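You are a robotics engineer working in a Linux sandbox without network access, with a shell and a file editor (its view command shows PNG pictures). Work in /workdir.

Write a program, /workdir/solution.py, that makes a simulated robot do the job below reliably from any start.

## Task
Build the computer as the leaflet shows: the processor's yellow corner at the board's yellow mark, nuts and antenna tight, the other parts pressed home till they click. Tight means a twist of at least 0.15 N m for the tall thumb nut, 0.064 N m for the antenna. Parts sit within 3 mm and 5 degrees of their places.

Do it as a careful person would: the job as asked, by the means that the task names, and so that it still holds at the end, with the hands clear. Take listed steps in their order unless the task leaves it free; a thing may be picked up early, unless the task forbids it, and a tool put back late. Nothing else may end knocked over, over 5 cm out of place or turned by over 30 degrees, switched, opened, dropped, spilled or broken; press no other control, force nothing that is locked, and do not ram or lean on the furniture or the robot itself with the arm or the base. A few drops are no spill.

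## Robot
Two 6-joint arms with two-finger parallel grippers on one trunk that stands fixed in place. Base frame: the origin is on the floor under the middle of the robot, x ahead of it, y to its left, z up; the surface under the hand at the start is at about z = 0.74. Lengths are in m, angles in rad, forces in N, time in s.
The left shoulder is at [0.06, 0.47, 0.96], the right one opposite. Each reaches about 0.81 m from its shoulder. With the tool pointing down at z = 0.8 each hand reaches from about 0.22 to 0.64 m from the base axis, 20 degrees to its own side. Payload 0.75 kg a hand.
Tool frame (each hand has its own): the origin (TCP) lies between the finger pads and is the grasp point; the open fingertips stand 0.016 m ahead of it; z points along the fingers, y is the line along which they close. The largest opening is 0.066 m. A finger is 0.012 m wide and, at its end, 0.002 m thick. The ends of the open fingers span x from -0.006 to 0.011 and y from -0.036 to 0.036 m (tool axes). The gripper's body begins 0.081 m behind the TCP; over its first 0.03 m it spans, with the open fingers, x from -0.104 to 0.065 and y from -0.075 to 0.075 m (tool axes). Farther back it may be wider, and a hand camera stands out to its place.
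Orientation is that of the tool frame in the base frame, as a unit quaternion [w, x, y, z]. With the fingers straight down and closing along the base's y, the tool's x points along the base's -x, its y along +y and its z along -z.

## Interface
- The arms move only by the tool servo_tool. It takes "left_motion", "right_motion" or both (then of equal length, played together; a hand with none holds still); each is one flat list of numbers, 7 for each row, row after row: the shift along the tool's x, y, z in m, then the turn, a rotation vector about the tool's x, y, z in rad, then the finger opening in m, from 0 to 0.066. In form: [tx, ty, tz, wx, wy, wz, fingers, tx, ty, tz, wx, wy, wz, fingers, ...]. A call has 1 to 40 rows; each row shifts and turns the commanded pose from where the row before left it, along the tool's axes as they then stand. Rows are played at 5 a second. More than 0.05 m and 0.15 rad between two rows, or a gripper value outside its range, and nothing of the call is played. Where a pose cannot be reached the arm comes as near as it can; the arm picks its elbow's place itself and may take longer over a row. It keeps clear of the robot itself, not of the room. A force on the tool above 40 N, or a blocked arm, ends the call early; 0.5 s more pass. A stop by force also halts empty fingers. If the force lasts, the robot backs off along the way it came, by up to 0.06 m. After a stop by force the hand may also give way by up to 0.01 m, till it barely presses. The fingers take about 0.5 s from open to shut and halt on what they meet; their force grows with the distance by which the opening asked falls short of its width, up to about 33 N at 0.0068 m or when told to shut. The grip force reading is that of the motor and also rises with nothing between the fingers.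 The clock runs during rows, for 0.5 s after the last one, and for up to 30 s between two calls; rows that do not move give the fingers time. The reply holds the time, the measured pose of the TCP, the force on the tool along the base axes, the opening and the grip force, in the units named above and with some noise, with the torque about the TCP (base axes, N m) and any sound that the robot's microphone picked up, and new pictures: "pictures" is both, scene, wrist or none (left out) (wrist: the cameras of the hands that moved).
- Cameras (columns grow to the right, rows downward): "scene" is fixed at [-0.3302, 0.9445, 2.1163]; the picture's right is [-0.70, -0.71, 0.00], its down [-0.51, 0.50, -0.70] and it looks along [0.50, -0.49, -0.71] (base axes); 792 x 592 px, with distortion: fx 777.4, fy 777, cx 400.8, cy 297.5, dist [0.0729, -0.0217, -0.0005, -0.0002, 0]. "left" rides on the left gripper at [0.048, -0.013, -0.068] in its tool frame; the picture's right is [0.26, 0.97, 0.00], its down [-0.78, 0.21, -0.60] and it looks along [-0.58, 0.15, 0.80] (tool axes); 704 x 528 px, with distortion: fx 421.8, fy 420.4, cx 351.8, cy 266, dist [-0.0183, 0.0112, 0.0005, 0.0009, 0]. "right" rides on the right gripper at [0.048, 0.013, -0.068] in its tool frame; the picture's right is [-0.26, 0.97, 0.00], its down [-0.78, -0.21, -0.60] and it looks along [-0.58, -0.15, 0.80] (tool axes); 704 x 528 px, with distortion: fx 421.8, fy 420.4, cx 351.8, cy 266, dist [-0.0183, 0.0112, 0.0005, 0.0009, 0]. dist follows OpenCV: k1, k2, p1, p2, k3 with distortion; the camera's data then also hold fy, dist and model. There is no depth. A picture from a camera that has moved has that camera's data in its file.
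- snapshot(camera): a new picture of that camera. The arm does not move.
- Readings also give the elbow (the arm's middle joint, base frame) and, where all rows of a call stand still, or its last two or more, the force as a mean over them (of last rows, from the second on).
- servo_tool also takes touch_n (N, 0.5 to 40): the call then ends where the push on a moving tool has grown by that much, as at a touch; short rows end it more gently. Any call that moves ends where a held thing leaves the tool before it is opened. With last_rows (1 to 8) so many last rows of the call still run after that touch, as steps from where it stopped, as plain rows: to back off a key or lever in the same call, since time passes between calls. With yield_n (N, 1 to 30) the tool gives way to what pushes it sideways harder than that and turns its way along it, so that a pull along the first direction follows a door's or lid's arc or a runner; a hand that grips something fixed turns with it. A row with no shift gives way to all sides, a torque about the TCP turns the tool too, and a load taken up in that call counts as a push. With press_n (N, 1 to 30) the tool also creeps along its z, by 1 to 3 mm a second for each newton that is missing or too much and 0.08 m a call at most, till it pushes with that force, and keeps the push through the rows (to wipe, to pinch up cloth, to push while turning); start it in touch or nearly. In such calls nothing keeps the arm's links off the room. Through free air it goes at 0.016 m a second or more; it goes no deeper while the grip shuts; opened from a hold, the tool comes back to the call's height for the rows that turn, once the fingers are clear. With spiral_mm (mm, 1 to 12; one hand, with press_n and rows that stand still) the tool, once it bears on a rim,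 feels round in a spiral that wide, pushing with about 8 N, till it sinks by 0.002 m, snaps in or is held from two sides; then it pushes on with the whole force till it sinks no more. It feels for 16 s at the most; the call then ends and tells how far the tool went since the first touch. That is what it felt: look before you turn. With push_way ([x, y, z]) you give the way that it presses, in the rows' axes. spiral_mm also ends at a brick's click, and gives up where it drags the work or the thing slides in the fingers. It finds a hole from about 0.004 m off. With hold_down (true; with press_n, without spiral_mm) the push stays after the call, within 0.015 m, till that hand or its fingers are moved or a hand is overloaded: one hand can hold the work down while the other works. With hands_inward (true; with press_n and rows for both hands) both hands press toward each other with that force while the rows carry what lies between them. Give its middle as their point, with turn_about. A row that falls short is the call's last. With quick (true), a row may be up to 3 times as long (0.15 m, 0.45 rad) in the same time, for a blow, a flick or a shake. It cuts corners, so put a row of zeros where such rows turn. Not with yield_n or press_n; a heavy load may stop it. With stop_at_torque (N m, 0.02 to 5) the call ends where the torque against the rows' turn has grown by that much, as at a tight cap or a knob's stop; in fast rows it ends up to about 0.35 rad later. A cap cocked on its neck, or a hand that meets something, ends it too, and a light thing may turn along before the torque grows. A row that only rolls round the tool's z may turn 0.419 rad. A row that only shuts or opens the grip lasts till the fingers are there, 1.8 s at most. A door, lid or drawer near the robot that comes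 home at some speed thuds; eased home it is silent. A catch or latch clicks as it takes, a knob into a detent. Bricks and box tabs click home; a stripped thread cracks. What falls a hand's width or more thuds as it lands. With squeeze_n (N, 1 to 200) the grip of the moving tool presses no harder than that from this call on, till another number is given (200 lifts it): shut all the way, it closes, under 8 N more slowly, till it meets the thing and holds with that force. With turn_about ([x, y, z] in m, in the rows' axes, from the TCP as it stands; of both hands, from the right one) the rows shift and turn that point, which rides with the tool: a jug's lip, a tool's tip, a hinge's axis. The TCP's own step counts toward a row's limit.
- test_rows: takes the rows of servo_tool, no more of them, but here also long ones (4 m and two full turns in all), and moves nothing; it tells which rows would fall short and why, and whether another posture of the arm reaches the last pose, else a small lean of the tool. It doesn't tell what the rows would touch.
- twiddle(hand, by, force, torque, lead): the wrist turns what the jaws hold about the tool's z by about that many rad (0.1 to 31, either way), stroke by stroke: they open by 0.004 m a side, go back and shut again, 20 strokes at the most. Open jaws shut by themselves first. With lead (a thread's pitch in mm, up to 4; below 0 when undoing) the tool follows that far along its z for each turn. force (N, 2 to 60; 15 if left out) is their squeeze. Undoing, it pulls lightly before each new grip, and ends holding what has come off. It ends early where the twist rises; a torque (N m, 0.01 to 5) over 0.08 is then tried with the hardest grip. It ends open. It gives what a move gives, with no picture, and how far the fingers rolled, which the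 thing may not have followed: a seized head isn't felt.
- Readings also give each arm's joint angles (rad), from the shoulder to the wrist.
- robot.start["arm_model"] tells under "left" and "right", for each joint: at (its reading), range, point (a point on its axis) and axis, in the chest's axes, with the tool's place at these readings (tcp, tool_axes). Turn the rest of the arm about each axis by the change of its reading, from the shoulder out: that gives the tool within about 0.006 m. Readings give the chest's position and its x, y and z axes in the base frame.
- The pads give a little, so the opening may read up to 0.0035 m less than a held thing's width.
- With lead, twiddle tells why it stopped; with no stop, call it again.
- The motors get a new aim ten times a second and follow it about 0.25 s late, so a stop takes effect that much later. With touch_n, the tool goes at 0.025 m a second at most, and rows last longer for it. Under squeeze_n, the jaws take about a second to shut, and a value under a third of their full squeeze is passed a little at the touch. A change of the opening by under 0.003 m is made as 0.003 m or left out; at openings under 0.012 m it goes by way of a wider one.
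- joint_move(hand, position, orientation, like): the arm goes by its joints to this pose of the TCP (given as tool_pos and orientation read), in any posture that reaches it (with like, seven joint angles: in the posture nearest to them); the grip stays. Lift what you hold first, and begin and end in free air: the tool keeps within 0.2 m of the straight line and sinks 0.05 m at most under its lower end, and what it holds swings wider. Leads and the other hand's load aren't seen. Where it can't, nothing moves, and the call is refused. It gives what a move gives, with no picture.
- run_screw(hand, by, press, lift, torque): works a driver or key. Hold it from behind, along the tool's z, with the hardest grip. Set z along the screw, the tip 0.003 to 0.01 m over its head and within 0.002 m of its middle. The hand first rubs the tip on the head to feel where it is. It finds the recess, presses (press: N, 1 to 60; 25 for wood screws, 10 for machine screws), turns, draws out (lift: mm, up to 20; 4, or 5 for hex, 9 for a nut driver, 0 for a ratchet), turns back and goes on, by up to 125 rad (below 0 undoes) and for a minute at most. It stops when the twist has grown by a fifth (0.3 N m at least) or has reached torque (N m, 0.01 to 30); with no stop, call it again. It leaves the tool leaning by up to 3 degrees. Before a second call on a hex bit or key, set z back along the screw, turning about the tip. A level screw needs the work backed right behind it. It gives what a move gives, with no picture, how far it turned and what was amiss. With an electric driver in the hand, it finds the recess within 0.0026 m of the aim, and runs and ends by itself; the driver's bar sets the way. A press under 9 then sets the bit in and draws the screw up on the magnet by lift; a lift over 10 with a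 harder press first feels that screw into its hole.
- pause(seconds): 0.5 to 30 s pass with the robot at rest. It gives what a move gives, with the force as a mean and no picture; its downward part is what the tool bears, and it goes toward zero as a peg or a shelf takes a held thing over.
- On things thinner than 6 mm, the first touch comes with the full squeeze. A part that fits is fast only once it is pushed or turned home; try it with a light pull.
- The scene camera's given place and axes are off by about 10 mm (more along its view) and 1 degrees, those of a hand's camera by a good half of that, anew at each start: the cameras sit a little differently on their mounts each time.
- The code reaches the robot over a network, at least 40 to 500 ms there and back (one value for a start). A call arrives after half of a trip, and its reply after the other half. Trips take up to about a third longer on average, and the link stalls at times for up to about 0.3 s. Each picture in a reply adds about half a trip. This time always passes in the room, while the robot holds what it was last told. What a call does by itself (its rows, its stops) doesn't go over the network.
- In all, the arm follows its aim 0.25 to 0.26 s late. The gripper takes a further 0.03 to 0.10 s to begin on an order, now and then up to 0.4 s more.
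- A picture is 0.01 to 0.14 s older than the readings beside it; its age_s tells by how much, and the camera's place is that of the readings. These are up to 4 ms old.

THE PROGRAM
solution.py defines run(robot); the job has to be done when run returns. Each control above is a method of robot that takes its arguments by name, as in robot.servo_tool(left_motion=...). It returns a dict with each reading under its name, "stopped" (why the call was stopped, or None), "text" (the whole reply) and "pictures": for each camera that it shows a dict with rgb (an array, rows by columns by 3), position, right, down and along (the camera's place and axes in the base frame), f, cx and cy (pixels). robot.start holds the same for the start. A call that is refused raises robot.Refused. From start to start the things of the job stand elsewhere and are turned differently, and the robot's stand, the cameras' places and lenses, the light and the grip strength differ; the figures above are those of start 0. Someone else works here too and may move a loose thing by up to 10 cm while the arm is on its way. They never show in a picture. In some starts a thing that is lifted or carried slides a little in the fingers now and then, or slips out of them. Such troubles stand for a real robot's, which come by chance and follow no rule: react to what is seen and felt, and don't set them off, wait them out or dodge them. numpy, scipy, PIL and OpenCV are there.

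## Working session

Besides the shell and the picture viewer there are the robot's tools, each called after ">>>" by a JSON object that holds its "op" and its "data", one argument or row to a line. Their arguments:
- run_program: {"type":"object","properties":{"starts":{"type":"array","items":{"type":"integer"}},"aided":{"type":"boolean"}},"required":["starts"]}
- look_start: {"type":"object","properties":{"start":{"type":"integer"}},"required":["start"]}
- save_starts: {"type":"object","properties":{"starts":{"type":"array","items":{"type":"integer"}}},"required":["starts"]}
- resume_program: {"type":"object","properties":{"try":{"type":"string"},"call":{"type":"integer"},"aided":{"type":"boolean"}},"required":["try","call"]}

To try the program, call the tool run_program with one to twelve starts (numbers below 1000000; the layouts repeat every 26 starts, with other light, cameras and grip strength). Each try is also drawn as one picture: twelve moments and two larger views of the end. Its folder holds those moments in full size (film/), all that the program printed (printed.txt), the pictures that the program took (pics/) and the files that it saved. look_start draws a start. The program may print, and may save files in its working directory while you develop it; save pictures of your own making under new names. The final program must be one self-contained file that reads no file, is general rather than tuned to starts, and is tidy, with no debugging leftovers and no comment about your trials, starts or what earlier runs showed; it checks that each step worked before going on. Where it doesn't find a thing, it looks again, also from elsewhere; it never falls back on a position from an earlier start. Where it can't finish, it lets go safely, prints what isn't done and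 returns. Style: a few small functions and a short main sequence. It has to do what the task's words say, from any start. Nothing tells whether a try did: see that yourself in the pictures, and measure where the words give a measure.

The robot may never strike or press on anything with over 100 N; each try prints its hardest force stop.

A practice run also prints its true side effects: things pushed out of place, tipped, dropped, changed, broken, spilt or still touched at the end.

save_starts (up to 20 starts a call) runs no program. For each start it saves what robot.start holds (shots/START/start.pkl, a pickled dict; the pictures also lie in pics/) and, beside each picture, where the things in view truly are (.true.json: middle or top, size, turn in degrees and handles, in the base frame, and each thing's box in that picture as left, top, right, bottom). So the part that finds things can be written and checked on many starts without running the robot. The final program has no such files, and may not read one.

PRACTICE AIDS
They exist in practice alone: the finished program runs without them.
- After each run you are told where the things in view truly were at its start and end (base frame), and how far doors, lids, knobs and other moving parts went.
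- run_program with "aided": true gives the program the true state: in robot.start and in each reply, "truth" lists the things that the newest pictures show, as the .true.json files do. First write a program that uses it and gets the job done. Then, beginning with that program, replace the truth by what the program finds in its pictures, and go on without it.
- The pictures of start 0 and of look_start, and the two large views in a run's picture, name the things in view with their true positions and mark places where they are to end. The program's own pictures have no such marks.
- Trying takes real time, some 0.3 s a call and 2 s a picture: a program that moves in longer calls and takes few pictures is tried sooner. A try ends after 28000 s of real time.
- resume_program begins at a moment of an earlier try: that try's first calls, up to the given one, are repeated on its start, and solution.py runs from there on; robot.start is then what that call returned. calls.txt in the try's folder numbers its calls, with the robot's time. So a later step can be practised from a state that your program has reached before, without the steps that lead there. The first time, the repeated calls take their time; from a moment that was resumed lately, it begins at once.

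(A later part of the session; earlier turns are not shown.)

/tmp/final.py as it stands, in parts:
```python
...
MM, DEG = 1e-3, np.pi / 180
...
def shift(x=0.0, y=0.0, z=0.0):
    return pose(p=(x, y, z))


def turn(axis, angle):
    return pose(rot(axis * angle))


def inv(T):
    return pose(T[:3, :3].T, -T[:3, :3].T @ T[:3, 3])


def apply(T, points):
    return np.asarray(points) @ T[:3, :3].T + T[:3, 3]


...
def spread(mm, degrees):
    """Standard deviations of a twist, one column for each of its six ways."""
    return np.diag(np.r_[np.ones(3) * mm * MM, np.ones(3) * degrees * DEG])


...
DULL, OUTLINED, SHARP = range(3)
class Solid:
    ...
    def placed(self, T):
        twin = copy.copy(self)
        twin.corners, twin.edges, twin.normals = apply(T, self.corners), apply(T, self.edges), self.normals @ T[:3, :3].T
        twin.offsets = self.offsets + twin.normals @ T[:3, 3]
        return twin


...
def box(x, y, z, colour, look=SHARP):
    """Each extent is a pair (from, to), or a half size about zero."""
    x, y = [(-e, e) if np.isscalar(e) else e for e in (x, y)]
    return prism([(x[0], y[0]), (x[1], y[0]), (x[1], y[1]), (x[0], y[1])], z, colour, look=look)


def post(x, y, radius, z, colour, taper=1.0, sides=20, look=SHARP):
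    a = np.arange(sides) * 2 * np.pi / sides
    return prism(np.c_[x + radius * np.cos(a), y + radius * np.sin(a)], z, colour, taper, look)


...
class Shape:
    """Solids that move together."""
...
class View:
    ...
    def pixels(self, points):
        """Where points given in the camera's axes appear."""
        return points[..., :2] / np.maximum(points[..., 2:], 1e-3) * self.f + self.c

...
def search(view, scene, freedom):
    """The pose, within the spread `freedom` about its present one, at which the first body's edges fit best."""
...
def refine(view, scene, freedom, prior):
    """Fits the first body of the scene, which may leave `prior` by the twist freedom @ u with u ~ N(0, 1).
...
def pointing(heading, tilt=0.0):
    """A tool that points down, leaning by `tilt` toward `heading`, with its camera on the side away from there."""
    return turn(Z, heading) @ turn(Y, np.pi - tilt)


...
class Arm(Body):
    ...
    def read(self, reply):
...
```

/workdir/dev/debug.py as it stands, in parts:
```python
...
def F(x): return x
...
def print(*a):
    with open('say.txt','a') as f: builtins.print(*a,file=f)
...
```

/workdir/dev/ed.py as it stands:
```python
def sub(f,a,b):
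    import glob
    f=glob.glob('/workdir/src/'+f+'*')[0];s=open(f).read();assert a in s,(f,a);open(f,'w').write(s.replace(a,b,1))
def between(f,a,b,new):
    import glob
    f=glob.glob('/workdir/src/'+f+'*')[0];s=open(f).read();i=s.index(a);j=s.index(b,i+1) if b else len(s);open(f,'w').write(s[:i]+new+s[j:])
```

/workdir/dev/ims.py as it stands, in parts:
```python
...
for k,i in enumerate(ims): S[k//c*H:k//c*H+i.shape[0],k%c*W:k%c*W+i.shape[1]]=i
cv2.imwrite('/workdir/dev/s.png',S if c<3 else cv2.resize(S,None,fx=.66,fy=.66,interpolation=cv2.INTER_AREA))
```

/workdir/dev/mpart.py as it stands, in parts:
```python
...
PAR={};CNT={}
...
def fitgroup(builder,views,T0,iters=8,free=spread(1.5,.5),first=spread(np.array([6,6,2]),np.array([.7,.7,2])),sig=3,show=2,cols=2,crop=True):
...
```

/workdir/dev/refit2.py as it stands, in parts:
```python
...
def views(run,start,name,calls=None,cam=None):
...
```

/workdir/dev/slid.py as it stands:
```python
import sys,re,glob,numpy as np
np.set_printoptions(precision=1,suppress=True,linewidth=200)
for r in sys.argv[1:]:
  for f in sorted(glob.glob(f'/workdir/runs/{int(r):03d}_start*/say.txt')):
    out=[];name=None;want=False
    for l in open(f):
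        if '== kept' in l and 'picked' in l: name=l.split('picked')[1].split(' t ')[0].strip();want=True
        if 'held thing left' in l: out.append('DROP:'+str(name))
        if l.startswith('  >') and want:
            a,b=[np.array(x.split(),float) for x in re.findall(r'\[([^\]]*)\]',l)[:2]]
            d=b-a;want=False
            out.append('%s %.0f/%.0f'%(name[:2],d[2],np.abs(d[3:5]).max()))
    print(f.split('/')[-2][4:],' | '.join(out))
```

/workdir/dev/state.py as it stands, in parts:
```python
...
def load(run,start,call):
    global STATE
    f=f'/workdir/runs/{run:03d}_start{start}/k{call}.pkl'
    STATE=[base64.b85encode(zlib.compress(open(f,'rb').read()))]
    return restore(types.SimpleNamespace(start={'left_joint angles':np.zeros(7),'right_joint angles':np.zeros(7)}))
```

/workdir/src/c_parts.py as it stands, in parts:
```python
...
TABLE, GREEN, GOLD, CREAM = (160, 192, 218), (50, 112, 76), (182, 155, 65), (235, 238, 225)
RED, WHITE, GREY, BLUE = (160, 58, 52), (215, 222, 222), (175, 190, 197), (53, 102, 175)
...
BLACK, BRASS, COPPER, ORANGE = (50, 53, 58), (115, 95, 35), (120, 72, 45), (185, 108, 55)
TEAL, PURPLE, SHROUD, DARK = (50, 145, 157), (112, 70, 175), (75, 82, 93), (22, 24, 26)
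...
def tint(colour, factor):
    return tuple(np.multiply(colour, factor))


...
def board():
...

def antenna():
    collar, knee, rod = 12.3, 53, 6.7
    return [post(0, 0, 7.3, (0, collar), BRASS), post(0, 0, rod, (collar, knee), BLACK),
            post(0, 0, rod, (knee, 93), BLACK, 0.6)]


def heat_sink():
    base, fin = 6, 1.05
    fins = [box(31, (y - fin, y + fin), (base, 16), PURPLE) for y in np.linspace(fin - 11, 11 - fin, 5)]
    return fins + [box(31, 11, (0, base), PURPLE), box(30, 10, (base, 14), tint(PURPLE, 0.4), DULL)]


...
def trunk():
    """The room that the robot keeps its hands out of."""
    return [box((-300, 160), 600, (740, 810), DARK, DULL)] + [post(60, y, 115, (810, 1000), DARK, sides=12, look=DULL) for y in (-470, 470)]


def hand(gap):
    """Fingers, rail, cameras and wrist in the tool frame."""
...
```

```bash
cd /workdir && for f in runs/057_start*/say.txt; do awk -v F=$f '/ plan \[/{p=$8 " " $9} /at grip/{g=$0} /^narrow/{n=$NF; z=$7} /on ledge/{l=$0; getline; if ($1=="shut") print F, n, g, l, z, $7, $NF}' $f; done | sed 's/runs.//; s/.say.txt//; s/  */ /g' | cut -c1-170; python3 dev/slid.py 57 | tr '\n' ' '; echo; grep -h "  >" runs/057_start*/say.txt | awk '{print}' | wc -l; for f in runs/057_start*/say.txt; do grep "  >" $f | tail -1 | cut -c1-150; done; grep -n "mishap" -B22 runs/057_start248/say.txt | cut -c1-170 | head -40
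```

```text
057_start221 35.9 . at grip [ 1. 0.5 0.3 -0. -0.2 -0.1] . on ledge [ 0.6 -0.1 0.3 0.1 -0. -0.3] 777.4] 775.9] 32.8
057_start234 36.0 . at grip [ 0.3 0.5 0.3 -0.1 0.2 0.3] . on ledge [ 0.3 0.2 0.7 0.1 0. -0.5] 777.6] 776.6] 32.6
057_start235 36.0 . at grip [ 0. 0.6 -0.5 -0.1 0.3 -0.1] . on ledge [-0.2 0.3 0.5 -0. 0. -0.6] 780.2] 777.4] 32.5
057_start236 35.5 . at grip [-0.2 -0. -0.1 0.1 0. 0.6] . on ledge [ 0.1 1.1 1.4 -0.3 0.1 -0.8] 779.2] 776.5] 32.9
057_start237 36.0 . at grip [ 1.8 0.1 1.3 -0.1 0.5 0.1] . on ledge [ 0.4 -0.5 -0.3 0.1 0.2 -0.1] 777.1] 777.1] 32.9
057_start240 35.5 . at grip [ 0.4 0.2 -0.3 -0.1 0.3 -0. ] . on ledge [-0.7 -0.8 -0.3 0. -0.4 -0.5] 779.3] 777.8] 32.8
057_start243 35.9 . at grip [ 1.1 -0.9 1. 0.1 0.4 0.4] . on ledge [ 0.1 -0.7 -0.2 0. 0.3 -0.4] 779.3] 777.4] 32.7
057_start246 35.4 . at grip [ 0.6 0.8 0.9 -0.1 0.4 0.1] . on ledge [-2.9 -0.4 -0.8 0.1 -0.4 -0.4] 778. 778.8] 32.8
057_start248 35.9 . at grip [-0. 0.4 -0. -0.2 0.2 0.2] . on ledge [-0.5 0. -0.1 -0. -0.1 -0.4] 778.6] 777. 32.8
057_start251 36.0 . at grip [-0.4 -1. -0.3 0.2 -0.3 0.2] . on ledge [ 0.2 -0.2 0.1 -0.1 -0.1 -0.3] 778.8] 776.6] 32.8
057_start253 36.0 . at grip [ 0. -0. 0.6 -0.1 -0. -0.1] . on ledge [-0.5 -0.7 0.1 0.1 -0. -0.2] 777.9] 776.5] 32.7
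057_start256 35.7 . at grip [ 0.4 0.5 0.2 -0.1 0.4 -0. ] . on ledge [-0.8 0.4 0.1 -0. -0. -0.2] 779.1] 777.8] 32.7
start221 pr -1/1 start234 pr -1/1 start235 pr 0/1 start236 pr 1/1 start237 pr -1/0 start240 pr -1/1 start243 pr -1/3 start246 pr -1/1 start248 DROP:None | pr -1/1 start251 pr -0/0 start253 pr 0/1 start256 pr 0/1 
72
  > 132 [-0.6 -0.1  0.1 -0.  -0.6  0. ] [-0.9  0.4  0.2  0.5 -0.2  0.3] 0.93 F [-0.2 -0.2 -6.5] true z 23 [-3.8  0.6 -0.8] 0
  > 103 [-0.4  0.3  0.1 -0.4 -0.5  0.2] [-0.7  0.2  0.5  0.5 -0.8  0.9] 0.92 F [ 0.8 -0.3 -6.7] true z 23 [ 2.7  3.8 -0.3] 0
  > 99 [ 0.3  0.4 -0.2  0.  -0.8 -0.2] [0.  0.3 0.  0.3 0.3 0.1] 0.65 F [-0.1 -1.6 -8.3] true z 23 [ 3.6  7.4 -0.2] 0
  > 125 [-0.1  0.4  0.6  0.4  0.4  0.2] [ 0.4  0.1  0.5  1.3  0.4 -0.1] 0.76 F [ 2.5 -2.  -6.4] true z 23 [-1.6 -1.2 -0.1] 0
  > 131 [ 0.8 -0.5  0.9  0.2  0.6  0.5] [ 0.5 -0.9  0.4  0.2  0.9  0.2] 0.86 F [-0.3 -0.8 -6.8] true z 23 [-1.3 -1.3 -0.4] 0
  > 104 [-0.6  0.2  0.5 -0.   0.2  0.8] [-0.6  0.3  0.4  0.3  0.5  0.9] 0.7 F [ 2.8 -0.9 -6.8] true z 23 [ 4.8  1.8 -0.4] 0
  > 102 [-0.5  0.6  0.1  0.1 -0.1  0.3] [-0.6  0.1  0.5  0.3 -0.5  0.3] 0.74 F [ 5.4 -6.5 -7.1] true z 23 [-7.1  0.5 -0. ] 0
  > 101 [-1.2  0.5  0.9  0.4  0.4  0.6] [-1.1  0.7  0.6  1.1  0.8  0.8] 0.9 F [ 0.7  0.1 -6. ] true z 23 [-1.9 -4.9 -0.2] 0
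  > 143 [-0.5  0.1  1.1  0.5  0.7  0.3] [-0.2  0.1  0.4  1.3  0.6  0.6] 0.72 F [ 2.5 -3.6 -6.3] true z 23 [-1.5  6.4 -0.4] 0
  > 128 [ 0.2 -0.4  0.7  0.  -0.   0.8] [ 0.3 -0.5  0.5  0.5 -0.4  0.8] 0.84 F [ 0.3 -0.3 -6.7] true z 23 [ 5.2  6.2 -0.3] 0
  > 115 [-0.2  0.5  0.2  0.2 -0.   0.8] [-0.2  0.3  0.5  0.6  0.   0.8] 0.74 F [ 2.3 -0.9 -6.9] true z 23 [ 0.6 -3.3 -0.3] 0
  > 129 [-0.7  0.7  0.3 -0.  -0.4  0.8] [-0.2  0.6  0.2  0.4 -0.2  1. ] 0.71 F [ 2.9 -4.2 -6.4] true z 23 [ 2.2  0.6 -0.4] 0
136-   . fit 55 right holder 0.58 433 u 0.4 [-0.3  0.2  0.1  0.  -0.   0.1]
137-   . fit 55 right holder 0.58 433 u 0.4 [-0.3  0.2  0.1  0.  -0.   0.1]
138-   . slid holder [ 0.6  0.6  0.  -0.  -0.   0.2] from home [ -1.8 -49.6  -0.   -0.   -0.    0.2]
139-   . right travel [ 0.3  -0.46  1.02] spare 0.0064 1
140-   . left travel [0.484 0.034 0.829] spare 0.007 1
141-   . fit 59 left board 0.88 900 u 2.1 [ 0.5 -2.3  1.4 -0.1 -0.2 -0. ]
142-   . fit 61 left board 0.85 900 u 0.9 [-0.  -0.1  0.1  0.   0.  -0. ]
143-   . at grip [-0.5  0.4  0.5 -0.1 -0.1  0.2]
144-shut # 67 p [484.3  33.1 780.5] lag [-0.  5.  1.  5. -1.  0.] F [-2.1  2.4  5.5] gap 8.6
145-shut # 68 p [484.2  33.2 780.5] lag [-1.  5.  1.  7. -2.  0.] F [-1.6  2.3  6.3] gap 8.6
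146-haul # 69 p [475.2  40.8 780.3] lag [-11. -34.  14.   3.   8.   9.] F [ 22.4 -15.8  -7.2] gap 8.6
147-haul # 70 p [472.   42.6 780.4] lag [-18. -33.  11.  -2.  18.  15.] F [ 20.6 -13.1  -9.2] gap 8.6
148-haul # 71 p [469.8  43.2 780.4] lag [-26.   1.   4.  -5.  17.  10.] F [ 8.4  1.3 -0.1] gap 8.6
149-haul # 72 p [454.1  48.3 780.1] lag [-33. -30.   5.  -6.  20.  23.] F [20.3 -6.8 -8.2] gap 8.6
150-haul # 73 p [434.9  51.  780.4] lag [-35. -33.   8.  -4.  19.  24.] F [14.6 -3.1 -8. ] gap 9.0
151-haul # 74 p [417.5  55.7 782.6] lag [-35. -31.  11.   0.  19.  18.] F [21.3 -7.9 -7.5] gap 8.8
152-haul # 75 p [399.5  61.2 783.5] lag [-32. -26.  13.  -0.  15.  12.] F [18.7 -6.  -6.9] gap 9.2
153-haul # 76 p [383.2  67.1 782.6] lag [-28. -23.  16.  -8.  16.  34.] F [20.5 -8.8 -5.7] gap 9.5
154-  ! 77 servo_tool {} stopped in row 5 (left hand): the held thing left the tool; the commanded pose is now the measured one []
155-   . fit 81 left board 0.45 900 u 4.2 [-2.2 10.1  0.3 -0.  -0.  10. ]
156-   . fit 81 left board 0.91 900 u 2.8 [16.1 13.7  0.6 -0.  -0.  10. ]
157-   . slid board [38.2  1.  -0.2 -0.  -0.  10.2] from home [-109.1   24.5   -0.4   -0.1   -0.1   -2.7]
158:81 mishap the board has not come along
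159:== kept 81 mishap  t 144.2
```

```bash
cd /workdir && python3 - <<'E'
import pickle,glob,numpy as np,collections
S=collections.defaultdict(list)
for f in glob.glob('runs/052_start*/log.pkl')+glob.glob('runs/046_start*/log.pkl'):
    D=pickle.load(open(f,'rb'));best={}
    for x in D['fits']:
        if x['n']>45 and x['count']>=20:
            k=(x['n'],x['cam'],x['name']);best[k]=max(best.get(k,(0,0)),(x['share'],x['count']))
    for (n,c,nm),v in best.items(): S[nm,c].append(v)
for k in sorted(S):
    a=np.array(S[k])
    if len(a)>15: print(k,len(a),np.percentile(a[:,0],[5,20,50,80]).round(2),np.median(a[:,1]))
E
```

```text
('antenna', 'left') 97 [0.29 0.35 0.63 0.81] 120.0
('antenna', 'right') 141 [0.39 0.44 0.51 0.6 ] 283.0
('board', 'left') 2057 [0.54 0.65 0.75 0.85] 900.0
('board', 'right') 2003 [0.48 0.65 0.75 0.84] 900.0
('card rack', 'right') 187 [0.56 0.65 0.73 0.79] 553.0
('cooler', 'left') 245 [0.48 0.63 0.75 0.81] 863.0
('cooler', 'right') 157 [0.55 0.66 0.73 0.79] 404.0
('drive', 'left') 318 [0.71 0.77 0.86 0.93] 130.0
('drive', 'right') 406 [0.51 0.58 0.65 0.73] 233.0
('drive rack', 'right') 98 [0.66 0.69 0.76 0.82] 334.5
('fan', 'left') 190 [0.51 0.64 0.72 0.96] 334.0
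('fan', 'right') 122 [0.53 0.62 0.69 0.8 ] 152.0
('flash stick', 'left') 150 [0.63 0.68 0.74 0.8 ] 58.0
('flash stick', 'right') 194 [0.53 0.61 0.69 0.79] 144.5
('graphics card', 'left') 105 [0.5  0.61 0.65 0.69] 657.0
('graphics card', 'right') 162 [0.28 0.45 0.63 0.75] 547.0
('heat sink', 'left') 112 [0.46 0.56 0.64 0.74] 194.5
('heat sink', 'right') 158 [0.64 0.7  0.78 0.86] 900.0
('holder', 'right') 117 [0.55 0.63 0.71 0.78] 371.0
('memory rack', 'left') 200 [0.65 0.76 0.84 0.92] 737.5
('processor', 'left') 198 [0.47 0.53 0.6  0.67] 378.5
('processor', 'right') 147 [0.49 0.57 0.67 0.76] 140.0
('processor stand', 'left') 79 [0.14 0.33 0.57 0.69] 465.0
('red memory stick', 'left') 321 [0.44 0.55 0.67 0.77] 319.0
('red memory stick', 'right') 233 [0.61 0.68 0.76 0.93] 279.0
('sound card', 'left') 127 [0.24 0.42 0.63 0.71] 118.0
('sound card', 'right') 231 [0.57 0.63 0.73 0.89] 167.0
('thumb nut', 'left') 322 [0.49 0.55 0.62 0.76] 259.0
('thumb nut', 'right') 197 [0.54 0.66 0.75 0.83] 85.0
('white memory stick', 'left') 313 [0.6  0.69 0.8  0.94] 316.0
('white memory stick', 'right') 225 [0.7  0.72 0.75 0.87] 290.0
```

```bash
cd /workdir && cat > dev/worst.py <<'E'
"worst.py name cam lo hi runs: crops of overlays with shares in a range"
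import pickle,glob,numpy as np,sys,cv2
name,cam,lo,hi=sys.argv[1],sys.argv[2],float(sys.argv[3]),float(sys.argv[4]);ims=[]
for r in sys.argv[5:]:
  for f in sorted(glob.glob(f'/workdir/runs/{int(r):03d}_start*/log.pkl')):
    D=pickle.load(open(f,'rb'));best={}
    for i,x in enumerate(D['fits']):
        if x['n']>45 and x['count']>=20 and x['name']==name and x['cam']==cam: best[x['n']]=max(best.get(x['n'],(0,)),(x['share'],i,x['n']))
    c=[b for b in best.values() if lo<b[0]<hi]
    if c:
        s,i,n=c[len(c)//2];im=cv2.imread(glob.glob(f[:-7]+f'f{n:04d}_{i+1:03d}_*')[0]);x=D['fits'][i]
        m=(np.abs(im.astype(int)-(0,255,255)).sum(2)<90)|(np.abs(im.astype(int)-(255,0,255)).sum(2)<120)|(np.abs(im.astype(int)-(0,0,255)).sum(2)<90);m[500:]=0
        ys,xs=np.nonzero(m);cx,cy=(np.percentile(xs,2)+np.percentile(xs,98))/2,(np.percentile(ys,2)+np.percentile(ys,98))/2;r_=int(min(260,max(np.ptp(np.percentile(xs,[2,98])),np.ptp(np.percentile(ys,[2,98])))/2+25))
        im=cv2.resize(cv2.getRectSubPix(im,(2*r_,2*r_),(cx,cy)),(460,460),interpolation=cv2.INTER_CUBIC);cv2.putText(im,f'{f.split("/")[-2][9:]} {n} {s:.2f}',(4,450),0,.6,(0,255,0),2);ims.append(im)
print(len(ims));ims=(ims+[ims[0]*0]*6)[:6]
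cv2.imwrite('/workdir/dev/s.png',np.vstack([np.hstack(ims[:3]),np.hstack(ims[3:])]))
E
python3 dev/worst.py antenna right 0 0.5 52; cp dev/s.png dev/s2.png; python3 dev/worst.py antenna left 0 0.45 52 46
```

```text
7
6
```

View /workdir/dev/s2.png

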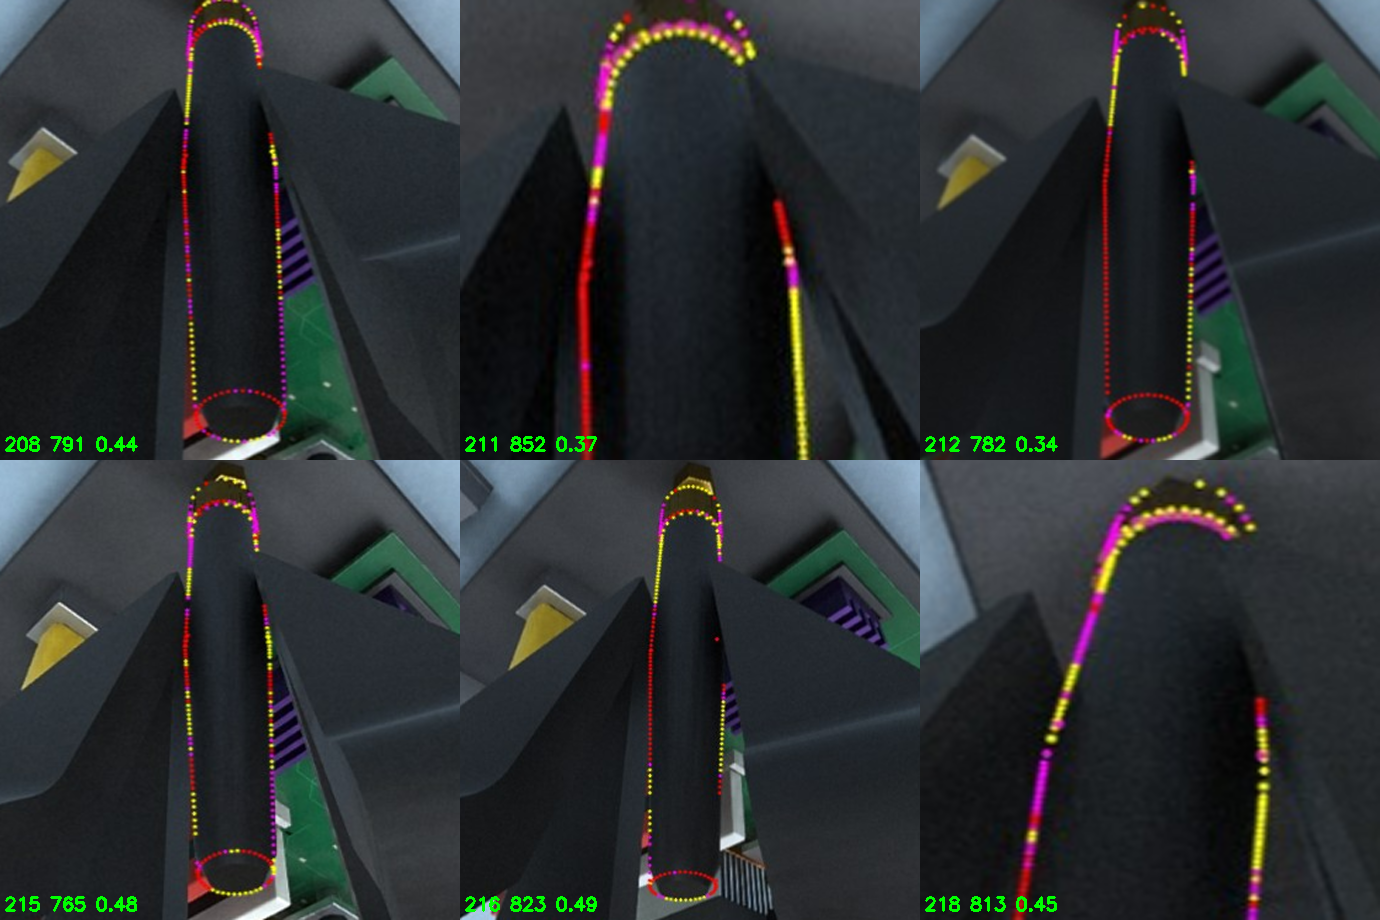

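View /workdir/dev/s.png

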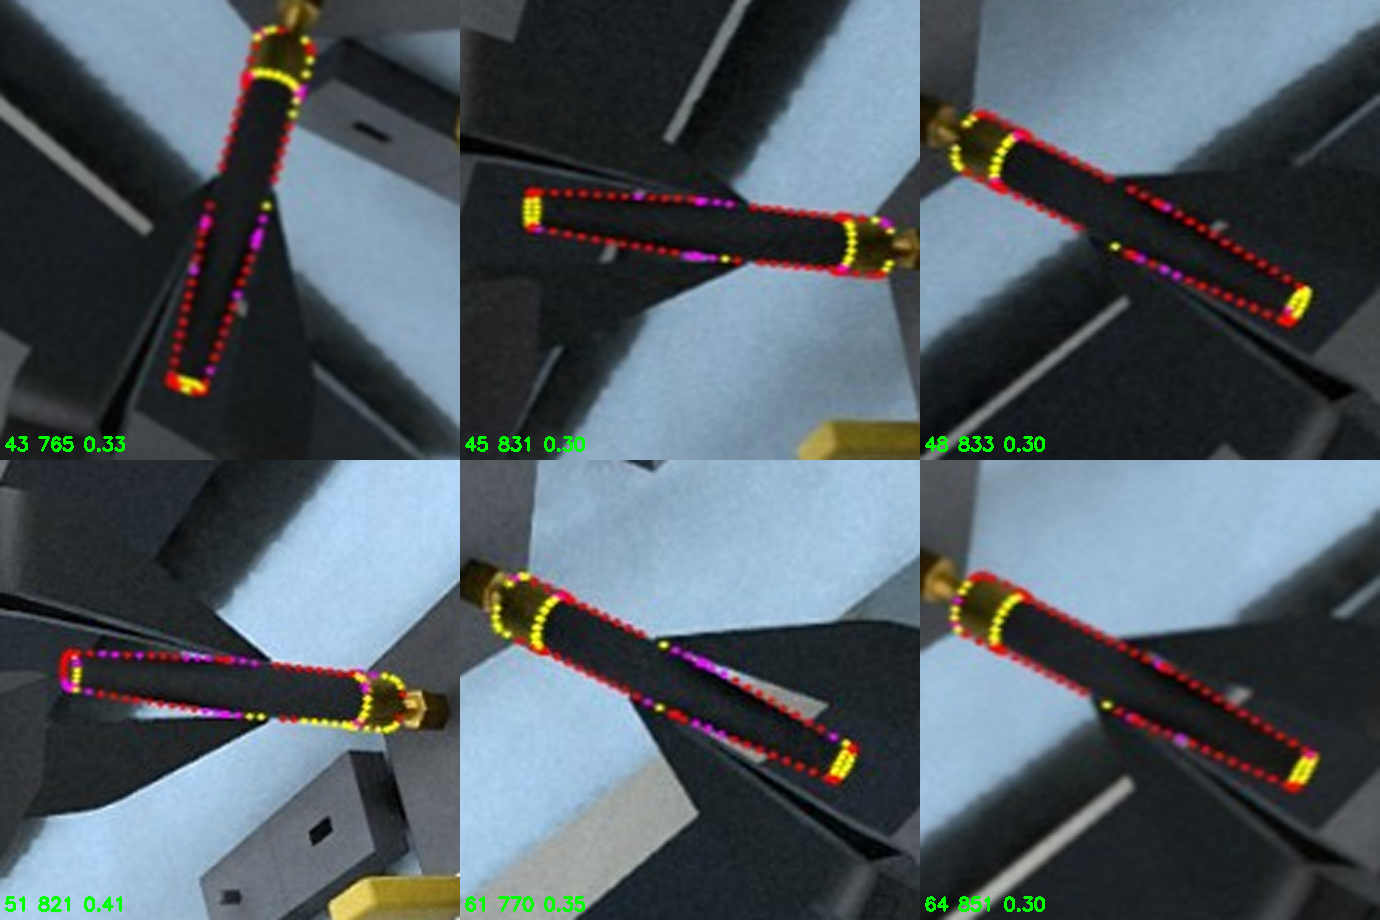

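```bash
cd /workdir && cat > dev/mant.py <<'E'
exec(open('/workdir/dev/refit2.py').read())
VS=[]
for r,ss in ((52,(208,211,212,215,216,218,223,224,226,228,231)),(46,(43,45,48,51,61,64))):
  for s in ss:
    vs=views(r,s,'antenna');L=[v for v in vs if v.side=='left'];R=[v for v in vs if v.side=='right']
    for v in L[:2]+R[:3]:
        if 'board' in v.fits: v.extra.append((Shape(board()),v.fits['board']))
        if v.side=='left': v.extra.append((Shape(hand(.0134)),v.T0@shift(z=.0576)@pointing(0))) if 0 else None
        VS.append(v)
def score(sol,extra=[]):
    sh=Shape(sol);out=[]
    for v in VS:
        sc=[(sh,v.T0)]+v.extra+extra;fr=spread(1.0,1.5);sc[0]=(sh,search(v,sc,fr));r=refine(v,sc,fr,v.T0);out.append((r[0],r[1],v.side=='left'))
    o=np.array(out);return [np.percentile(o[o[:,2]==k,0],[10,50]).round(2) for k in (1,0)],o[:,1].mean().round()
print(len(VS),'with trunk',score(antenna(),[(Shape(trunk()),np.eye(4))]),'without',score(antenna()))
def b():
    c=F(12.3);rod=F(6.7);r2=F(6.71);top=F(4.02)
    return [post(0, 0, F(7.3), (0, c), BRASS), post(0, 0, rod, (c, F(53.0)), BLACK,r2/rod),post(0, 0, r2, (53, F(93.0)), BLACK, top/r2)]
import io,contextlib
with contextlib.redirect_stdout(io.StringIO()): fitgroup(b,VS[::2],None,8,spread(1,1.5),spread(1,1.5),sig=.7)
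print({k.split('=')[1]:round(v,2) for k,v in PAR.items()},score(b()))
v=VS[0];ims=[]
for v in [v for v in VS if v.side=='right'][0:9:3]+[v for v in VS if v.side=='left'][0:6:2]:
    px=v.pixels(apply(inv(v.T)@v.T0,Shape(antenna()).corners));c=(px.min(0)+px.max(0))/2;r=int(np.ptp(px,axis=0).max()/2+15)
    im=cv2.getRectSubPix(np.clip(255*(np.maximum(v.rgb,0)/255)**.6,0,255).astype(np.uint8),(2*r,2*r),tuple(map(float,c)))
    ims.append(cv2.resize(im,(460,460),interpolation=cv2.INTER_CUBIC)[...,::-1])
cv2.imwrite('/workdir/dev/s.png',np.vstack([np.hstack(ims[:3]),np.hstack(ims[3:])]))
E
python3 dev/mant.py
```

```text
85 with trunk ([array([0.51, 0.59]), array([0.35, 0.43])], np.float64(192.0)) without ([array([0.55, 0.63]), array([0.35, 0.43])], np.float64(192.0))
{'12.3': np.float64(11.59), '6.7': np.float64(6.75), '6.71': np.float64(6.49), '4.02': np.float64(4.36), '7.3': np.float64(7.87), '53.0': np.float64(52.31), '93.0': np.float64(92.49)} ([array([0.54, 0.6 ]), array([0.42, 0.54])], np.float64(198.0))
```

View /workdir/dev/s.png

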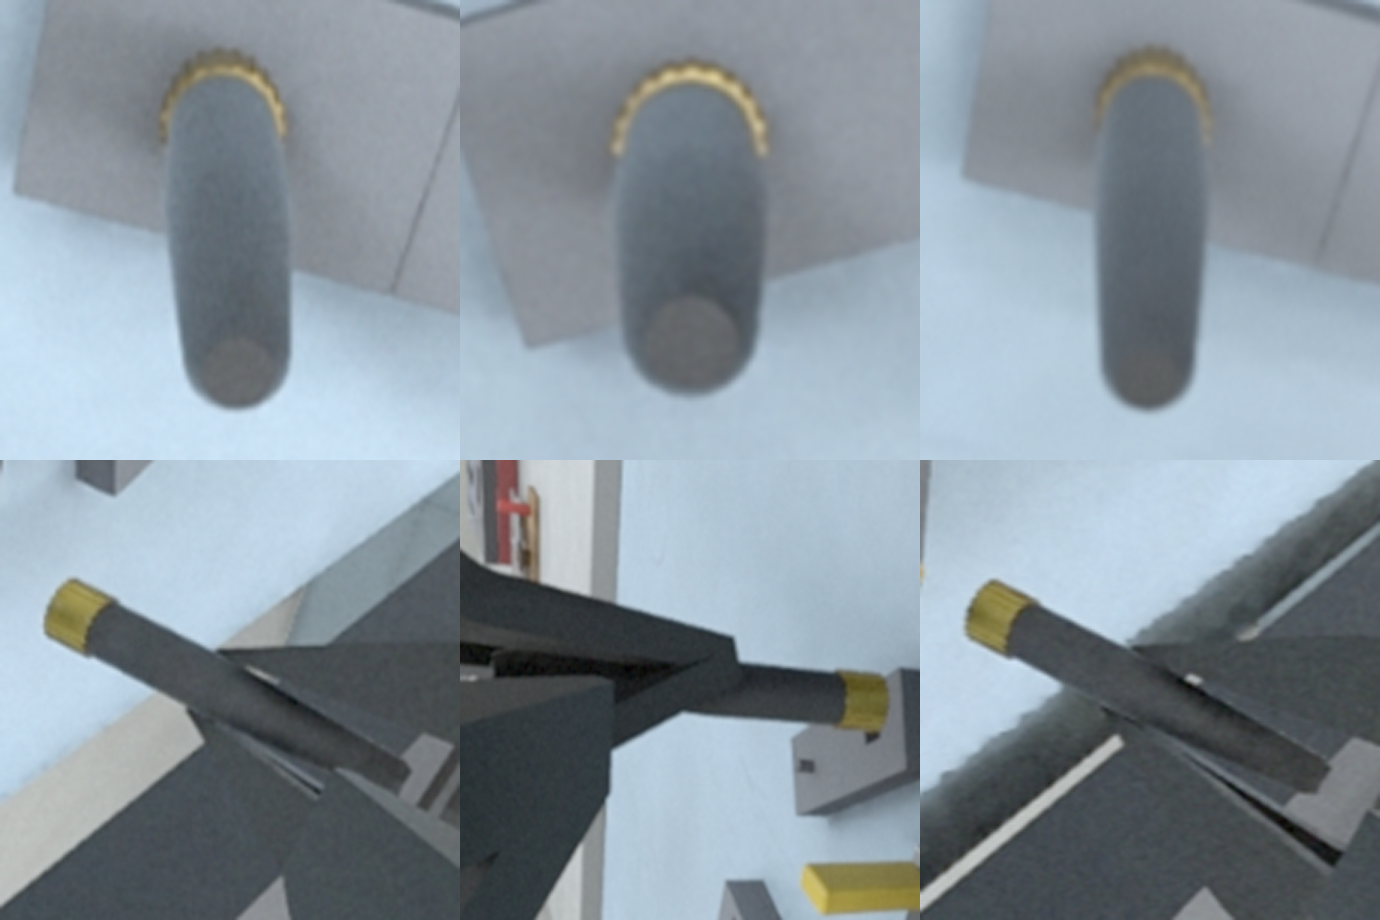

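```bash
cd /workdir && python3 - <<'E'
exec(open('/workdir/dev/ed.py').read())
between('c','def antenna():','def heat_sink():','''def antenna():
    return [post(0, 0, 7.7, (0, 12), BRASS), post(0, 0, 6.75, (12, 52.5), BLACK, 0.965), post(0, 0, 6.5, (52.5, 93), BLACK, 0.66)]


''')
sub('c','''    return [box((-300, 160), 600, (740, 810), DARK, DULL)] + [post(60, y, 115, (810, 1000), DARK, sides=12, look=DULL) for y in (-470, 470)]''',
'''    shoulders = [post(60, y, 115, (810, 1000), DARK, sides=12, look=DULL) for y in (-470, 470)]
    return shoulders + [box((-300, 160), 600, (740, 810), TABLE, DULL)]''')
E
python3 dev/worst.py "graphics card" right 0 0.4 52 46; cp dev/s.png dev/s2.png; python3 dev/worst.py "sound card" left 0 0.45 52 46
```

```text
2Traceback (most recent call last):
  File "/workdir/dev/worst.py", line 13, in <module>
    ys,xs=np.nonzero(m);cx,cy=(np.percentile(xs,2)+np.percentile(xs,98))/2,(np.percentile(ys,2)+np.percentile(ys,98))/2;r_=int(min(260,max(np.ptp(np.percentile(xs,[2,98])),np.ptp(np.percentile(ys,[2,98])))/2+25))
                               ~~~~~~~~~~~~~^^^^^^
    return _quantile_unchecked(
        a, q, axis, out, overwrite_input, method, keepdims, weights)
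    return _ureduce(a,
                    func=_quantile_ureduce_func,
    ...<5 lines>...
                    overwrite_input=overwrite_input,
                    method=method)
    r = func(a, **kwargs)
    result = _quantile(arr,
                       quantiles=q,
    ...<2 lines>...
                       out=out,
                       weights=wgt)
    previous = arr[previous_indexes]
               ~~~^^^^^^^^^^^^^^^^^^
IndexError: index 0 is out of bounds for axis 0 with size 0
```

View /workdir/dev/s2.png

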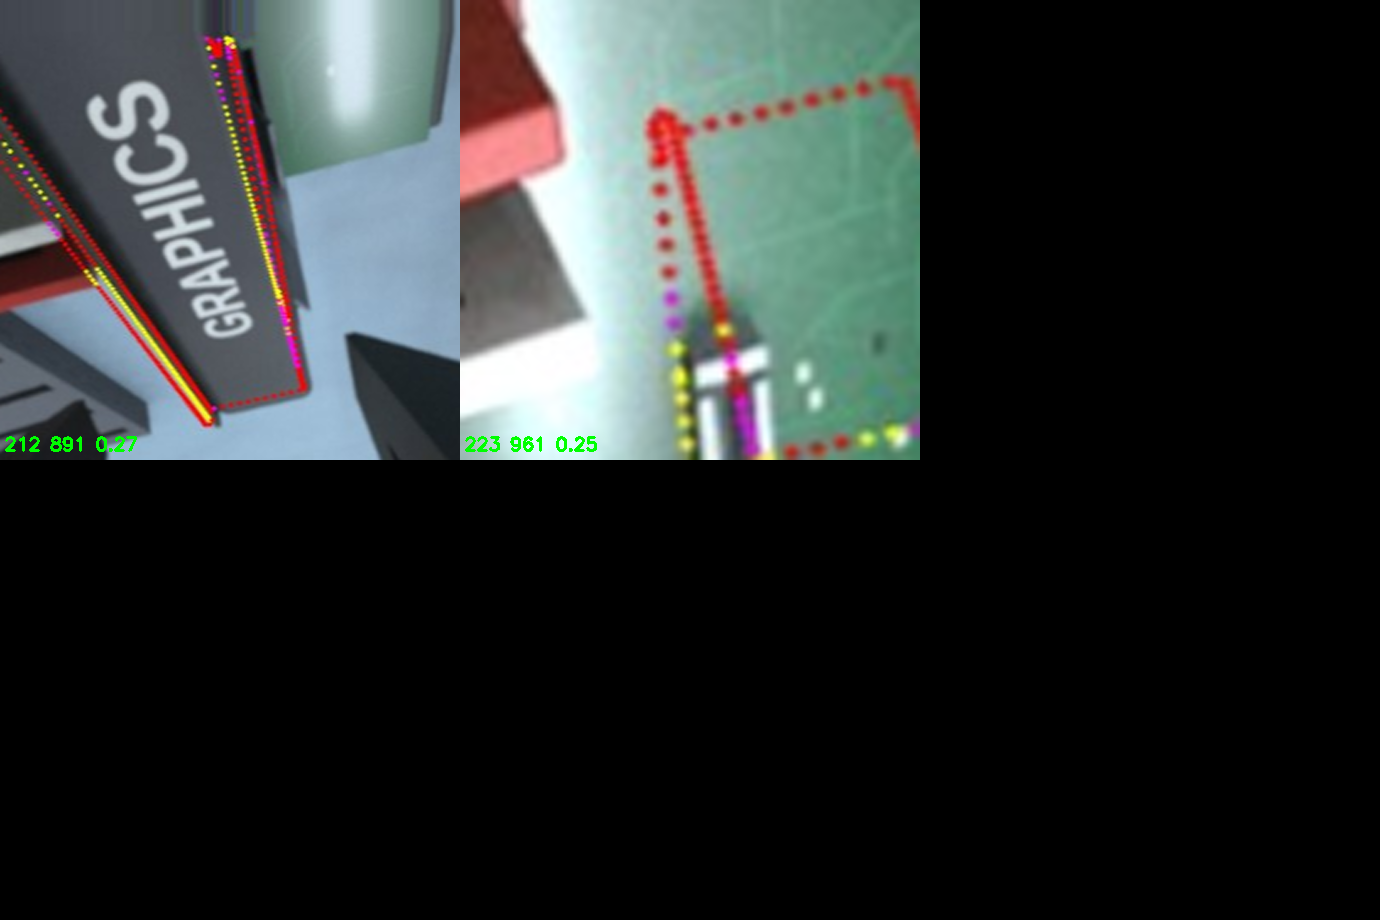

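View /workdir/dev/s.png

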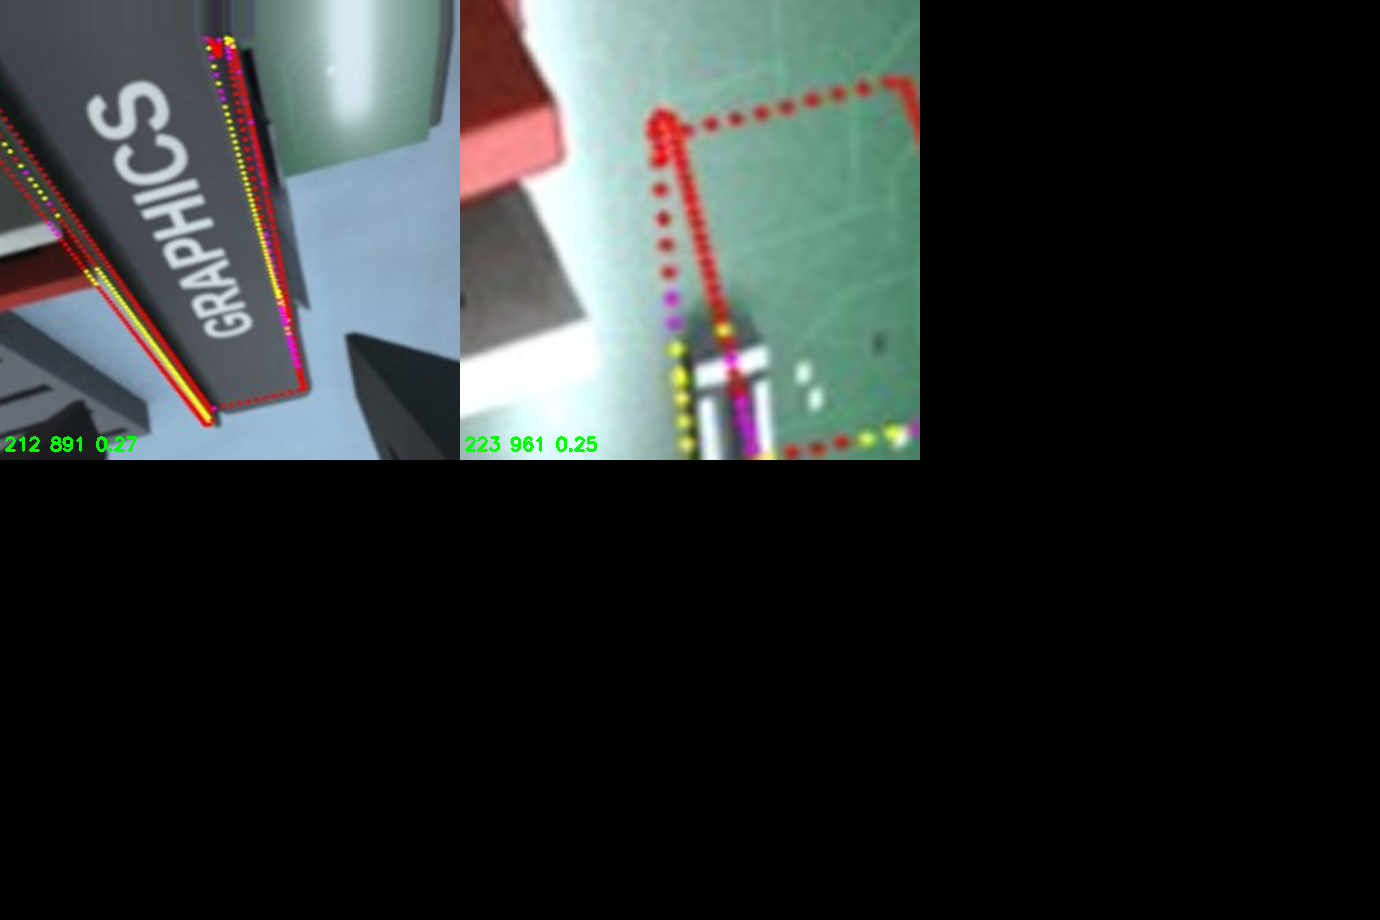

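```bash
cd /workdir && cat > dev/mcard.py <<'E'
exec(open('/workdir/dev/refit2.py').read())
import io,contextlib
def gather(name,nl,nr,ss=(208,211,212,215,216,218,224,226,228,231)):
    VS=[]
    for s in ss:
        vs=views(52,s,name);L=[v for v in vs if v.side=='left'];R=[v for v in vs if v.side=='right']
        for v in L[:nl]+R[:nr]+R[-1:]+L[-1:]:
            for k,sol in (('board',board),('card rack',card_rack)):
                if k in v.fits: v.extra.append((Shape(sol()),v.fits[k]))
            VS.append(v)
    return VS
def score(sol):
    sh=Shape(sol);out=[]
    for v in VS:
        sc=[(sh,v.T0)]+v.extra;fr=spread(1.0,1.5);sc[0]=(sh,search(v,sc,fr));r=refine(v,sc,fr,v.T0);out.append((r[0],r[1],v.side=='left'))
    o=np.array(out);return [np.percentile(o[o[:,2]==k,0],[10,50]).round(2) for k in (1,0)],o[:,1].mean().round()
def g(look=SHARP):
    fx=F(25.8);r=F(29.0);fy=F(38.0);fz=F(39.5)
    fans = [post(0, 0, r, (0, 0.05), DARK, sides=28).placed(shift(-fx*MM, fy*MM * s, fz*MM) @ turn(Y, -np.pi / 2)) for s in (-1, 1)]
    return fans + [box(0.8, F(44.0), (0, 7), GOLD), box(F(0.9), F(80.0), (F(7.0), F(75.0)), tint(GREEN, 0.5),look), box((-fx, -1), F(78.8), (F(9.3), F(71.3)), SHROUD,look)]
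def so():
    return [box(0.8, F(17.0), (0, 7), GOLD), box(F(1.1), F(50.0), (F(7.0), F(55.7)), BLUE, OUTLINED), box(F(3.7), F(34.5), (F(9.5), F(47.3)), BLUE, OUTLINED)]
for name,bs in (('graphics card',[g,lambda:g(OUTLINED)]),('sound card',[so])):
    VS=gather(name,1,3)
    for b in bs:
        PAR.clear();print(name,len(VS),score(b()))
        with contextlib.redirect_stdout(io.StringIO()): fitgroup(b,[v for v in VS if v.q>.4],None,8,spread(1,1.5),spread(1,1.5),sig=.7)
        print({k.split('=')[1]:round(float(v),2) for k,v in PAR.items()},score(b()),flush=True)
E
time python3 dev/mcard.py
```

```text
graphics card 60 ([array([0.52, 0.56]), array([0.49, 0.69])], np.float64(631.0))
{'25.8': 25.09, '29.0': 29.16, '38.0': 38.06, '39.5': 39.63, '44.0': 44.0, '0.9': 0.88, '80.0': 79.74, '7.0': 7.03, '75.0': 75.28, '78.8': 79.74, '9.3': 9.34, '71.3': 72.02} ([array([0.55, 0.62]), array([0.51, 0.67])], np.float64(641.0))
graphics card 60 ([array([0.52, 0.57]), array([0.47, 0.66])], np.float64(478.0))
{'25.8': 25.38, '29.0': 29.24, '38.0': 38.1, '39.5': 39.6, '44.0': 44.0, '0.9': 1.07, '80.0': 80.25, '7.0': 7.23, '75.0': 74.69, '78.8': 80.0, '9.3': 9.04, '71.3': 71.97} ([array([0.54, 0.61]), array([0.49, 0.65])], np.float64(413.0))
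sound card 60 ([array([0.38, 0.51]), array([0.61, 0.77])], np.float64(151.0))
{'17.0': 16.46, '1.1': 0.85, '50.0': 49.65, '7.0': 7.84, '55.7': 55.85, '3.7': 3.79, '34.5': 34.9, '9.5': 8.25, '47.3': 46.17} ([array([0.48, 0.63]), array([0.65, 0.81])], np.float64(152.0))
real	0m40.411s
user	1m4.446s
sys	0m1.089s
```

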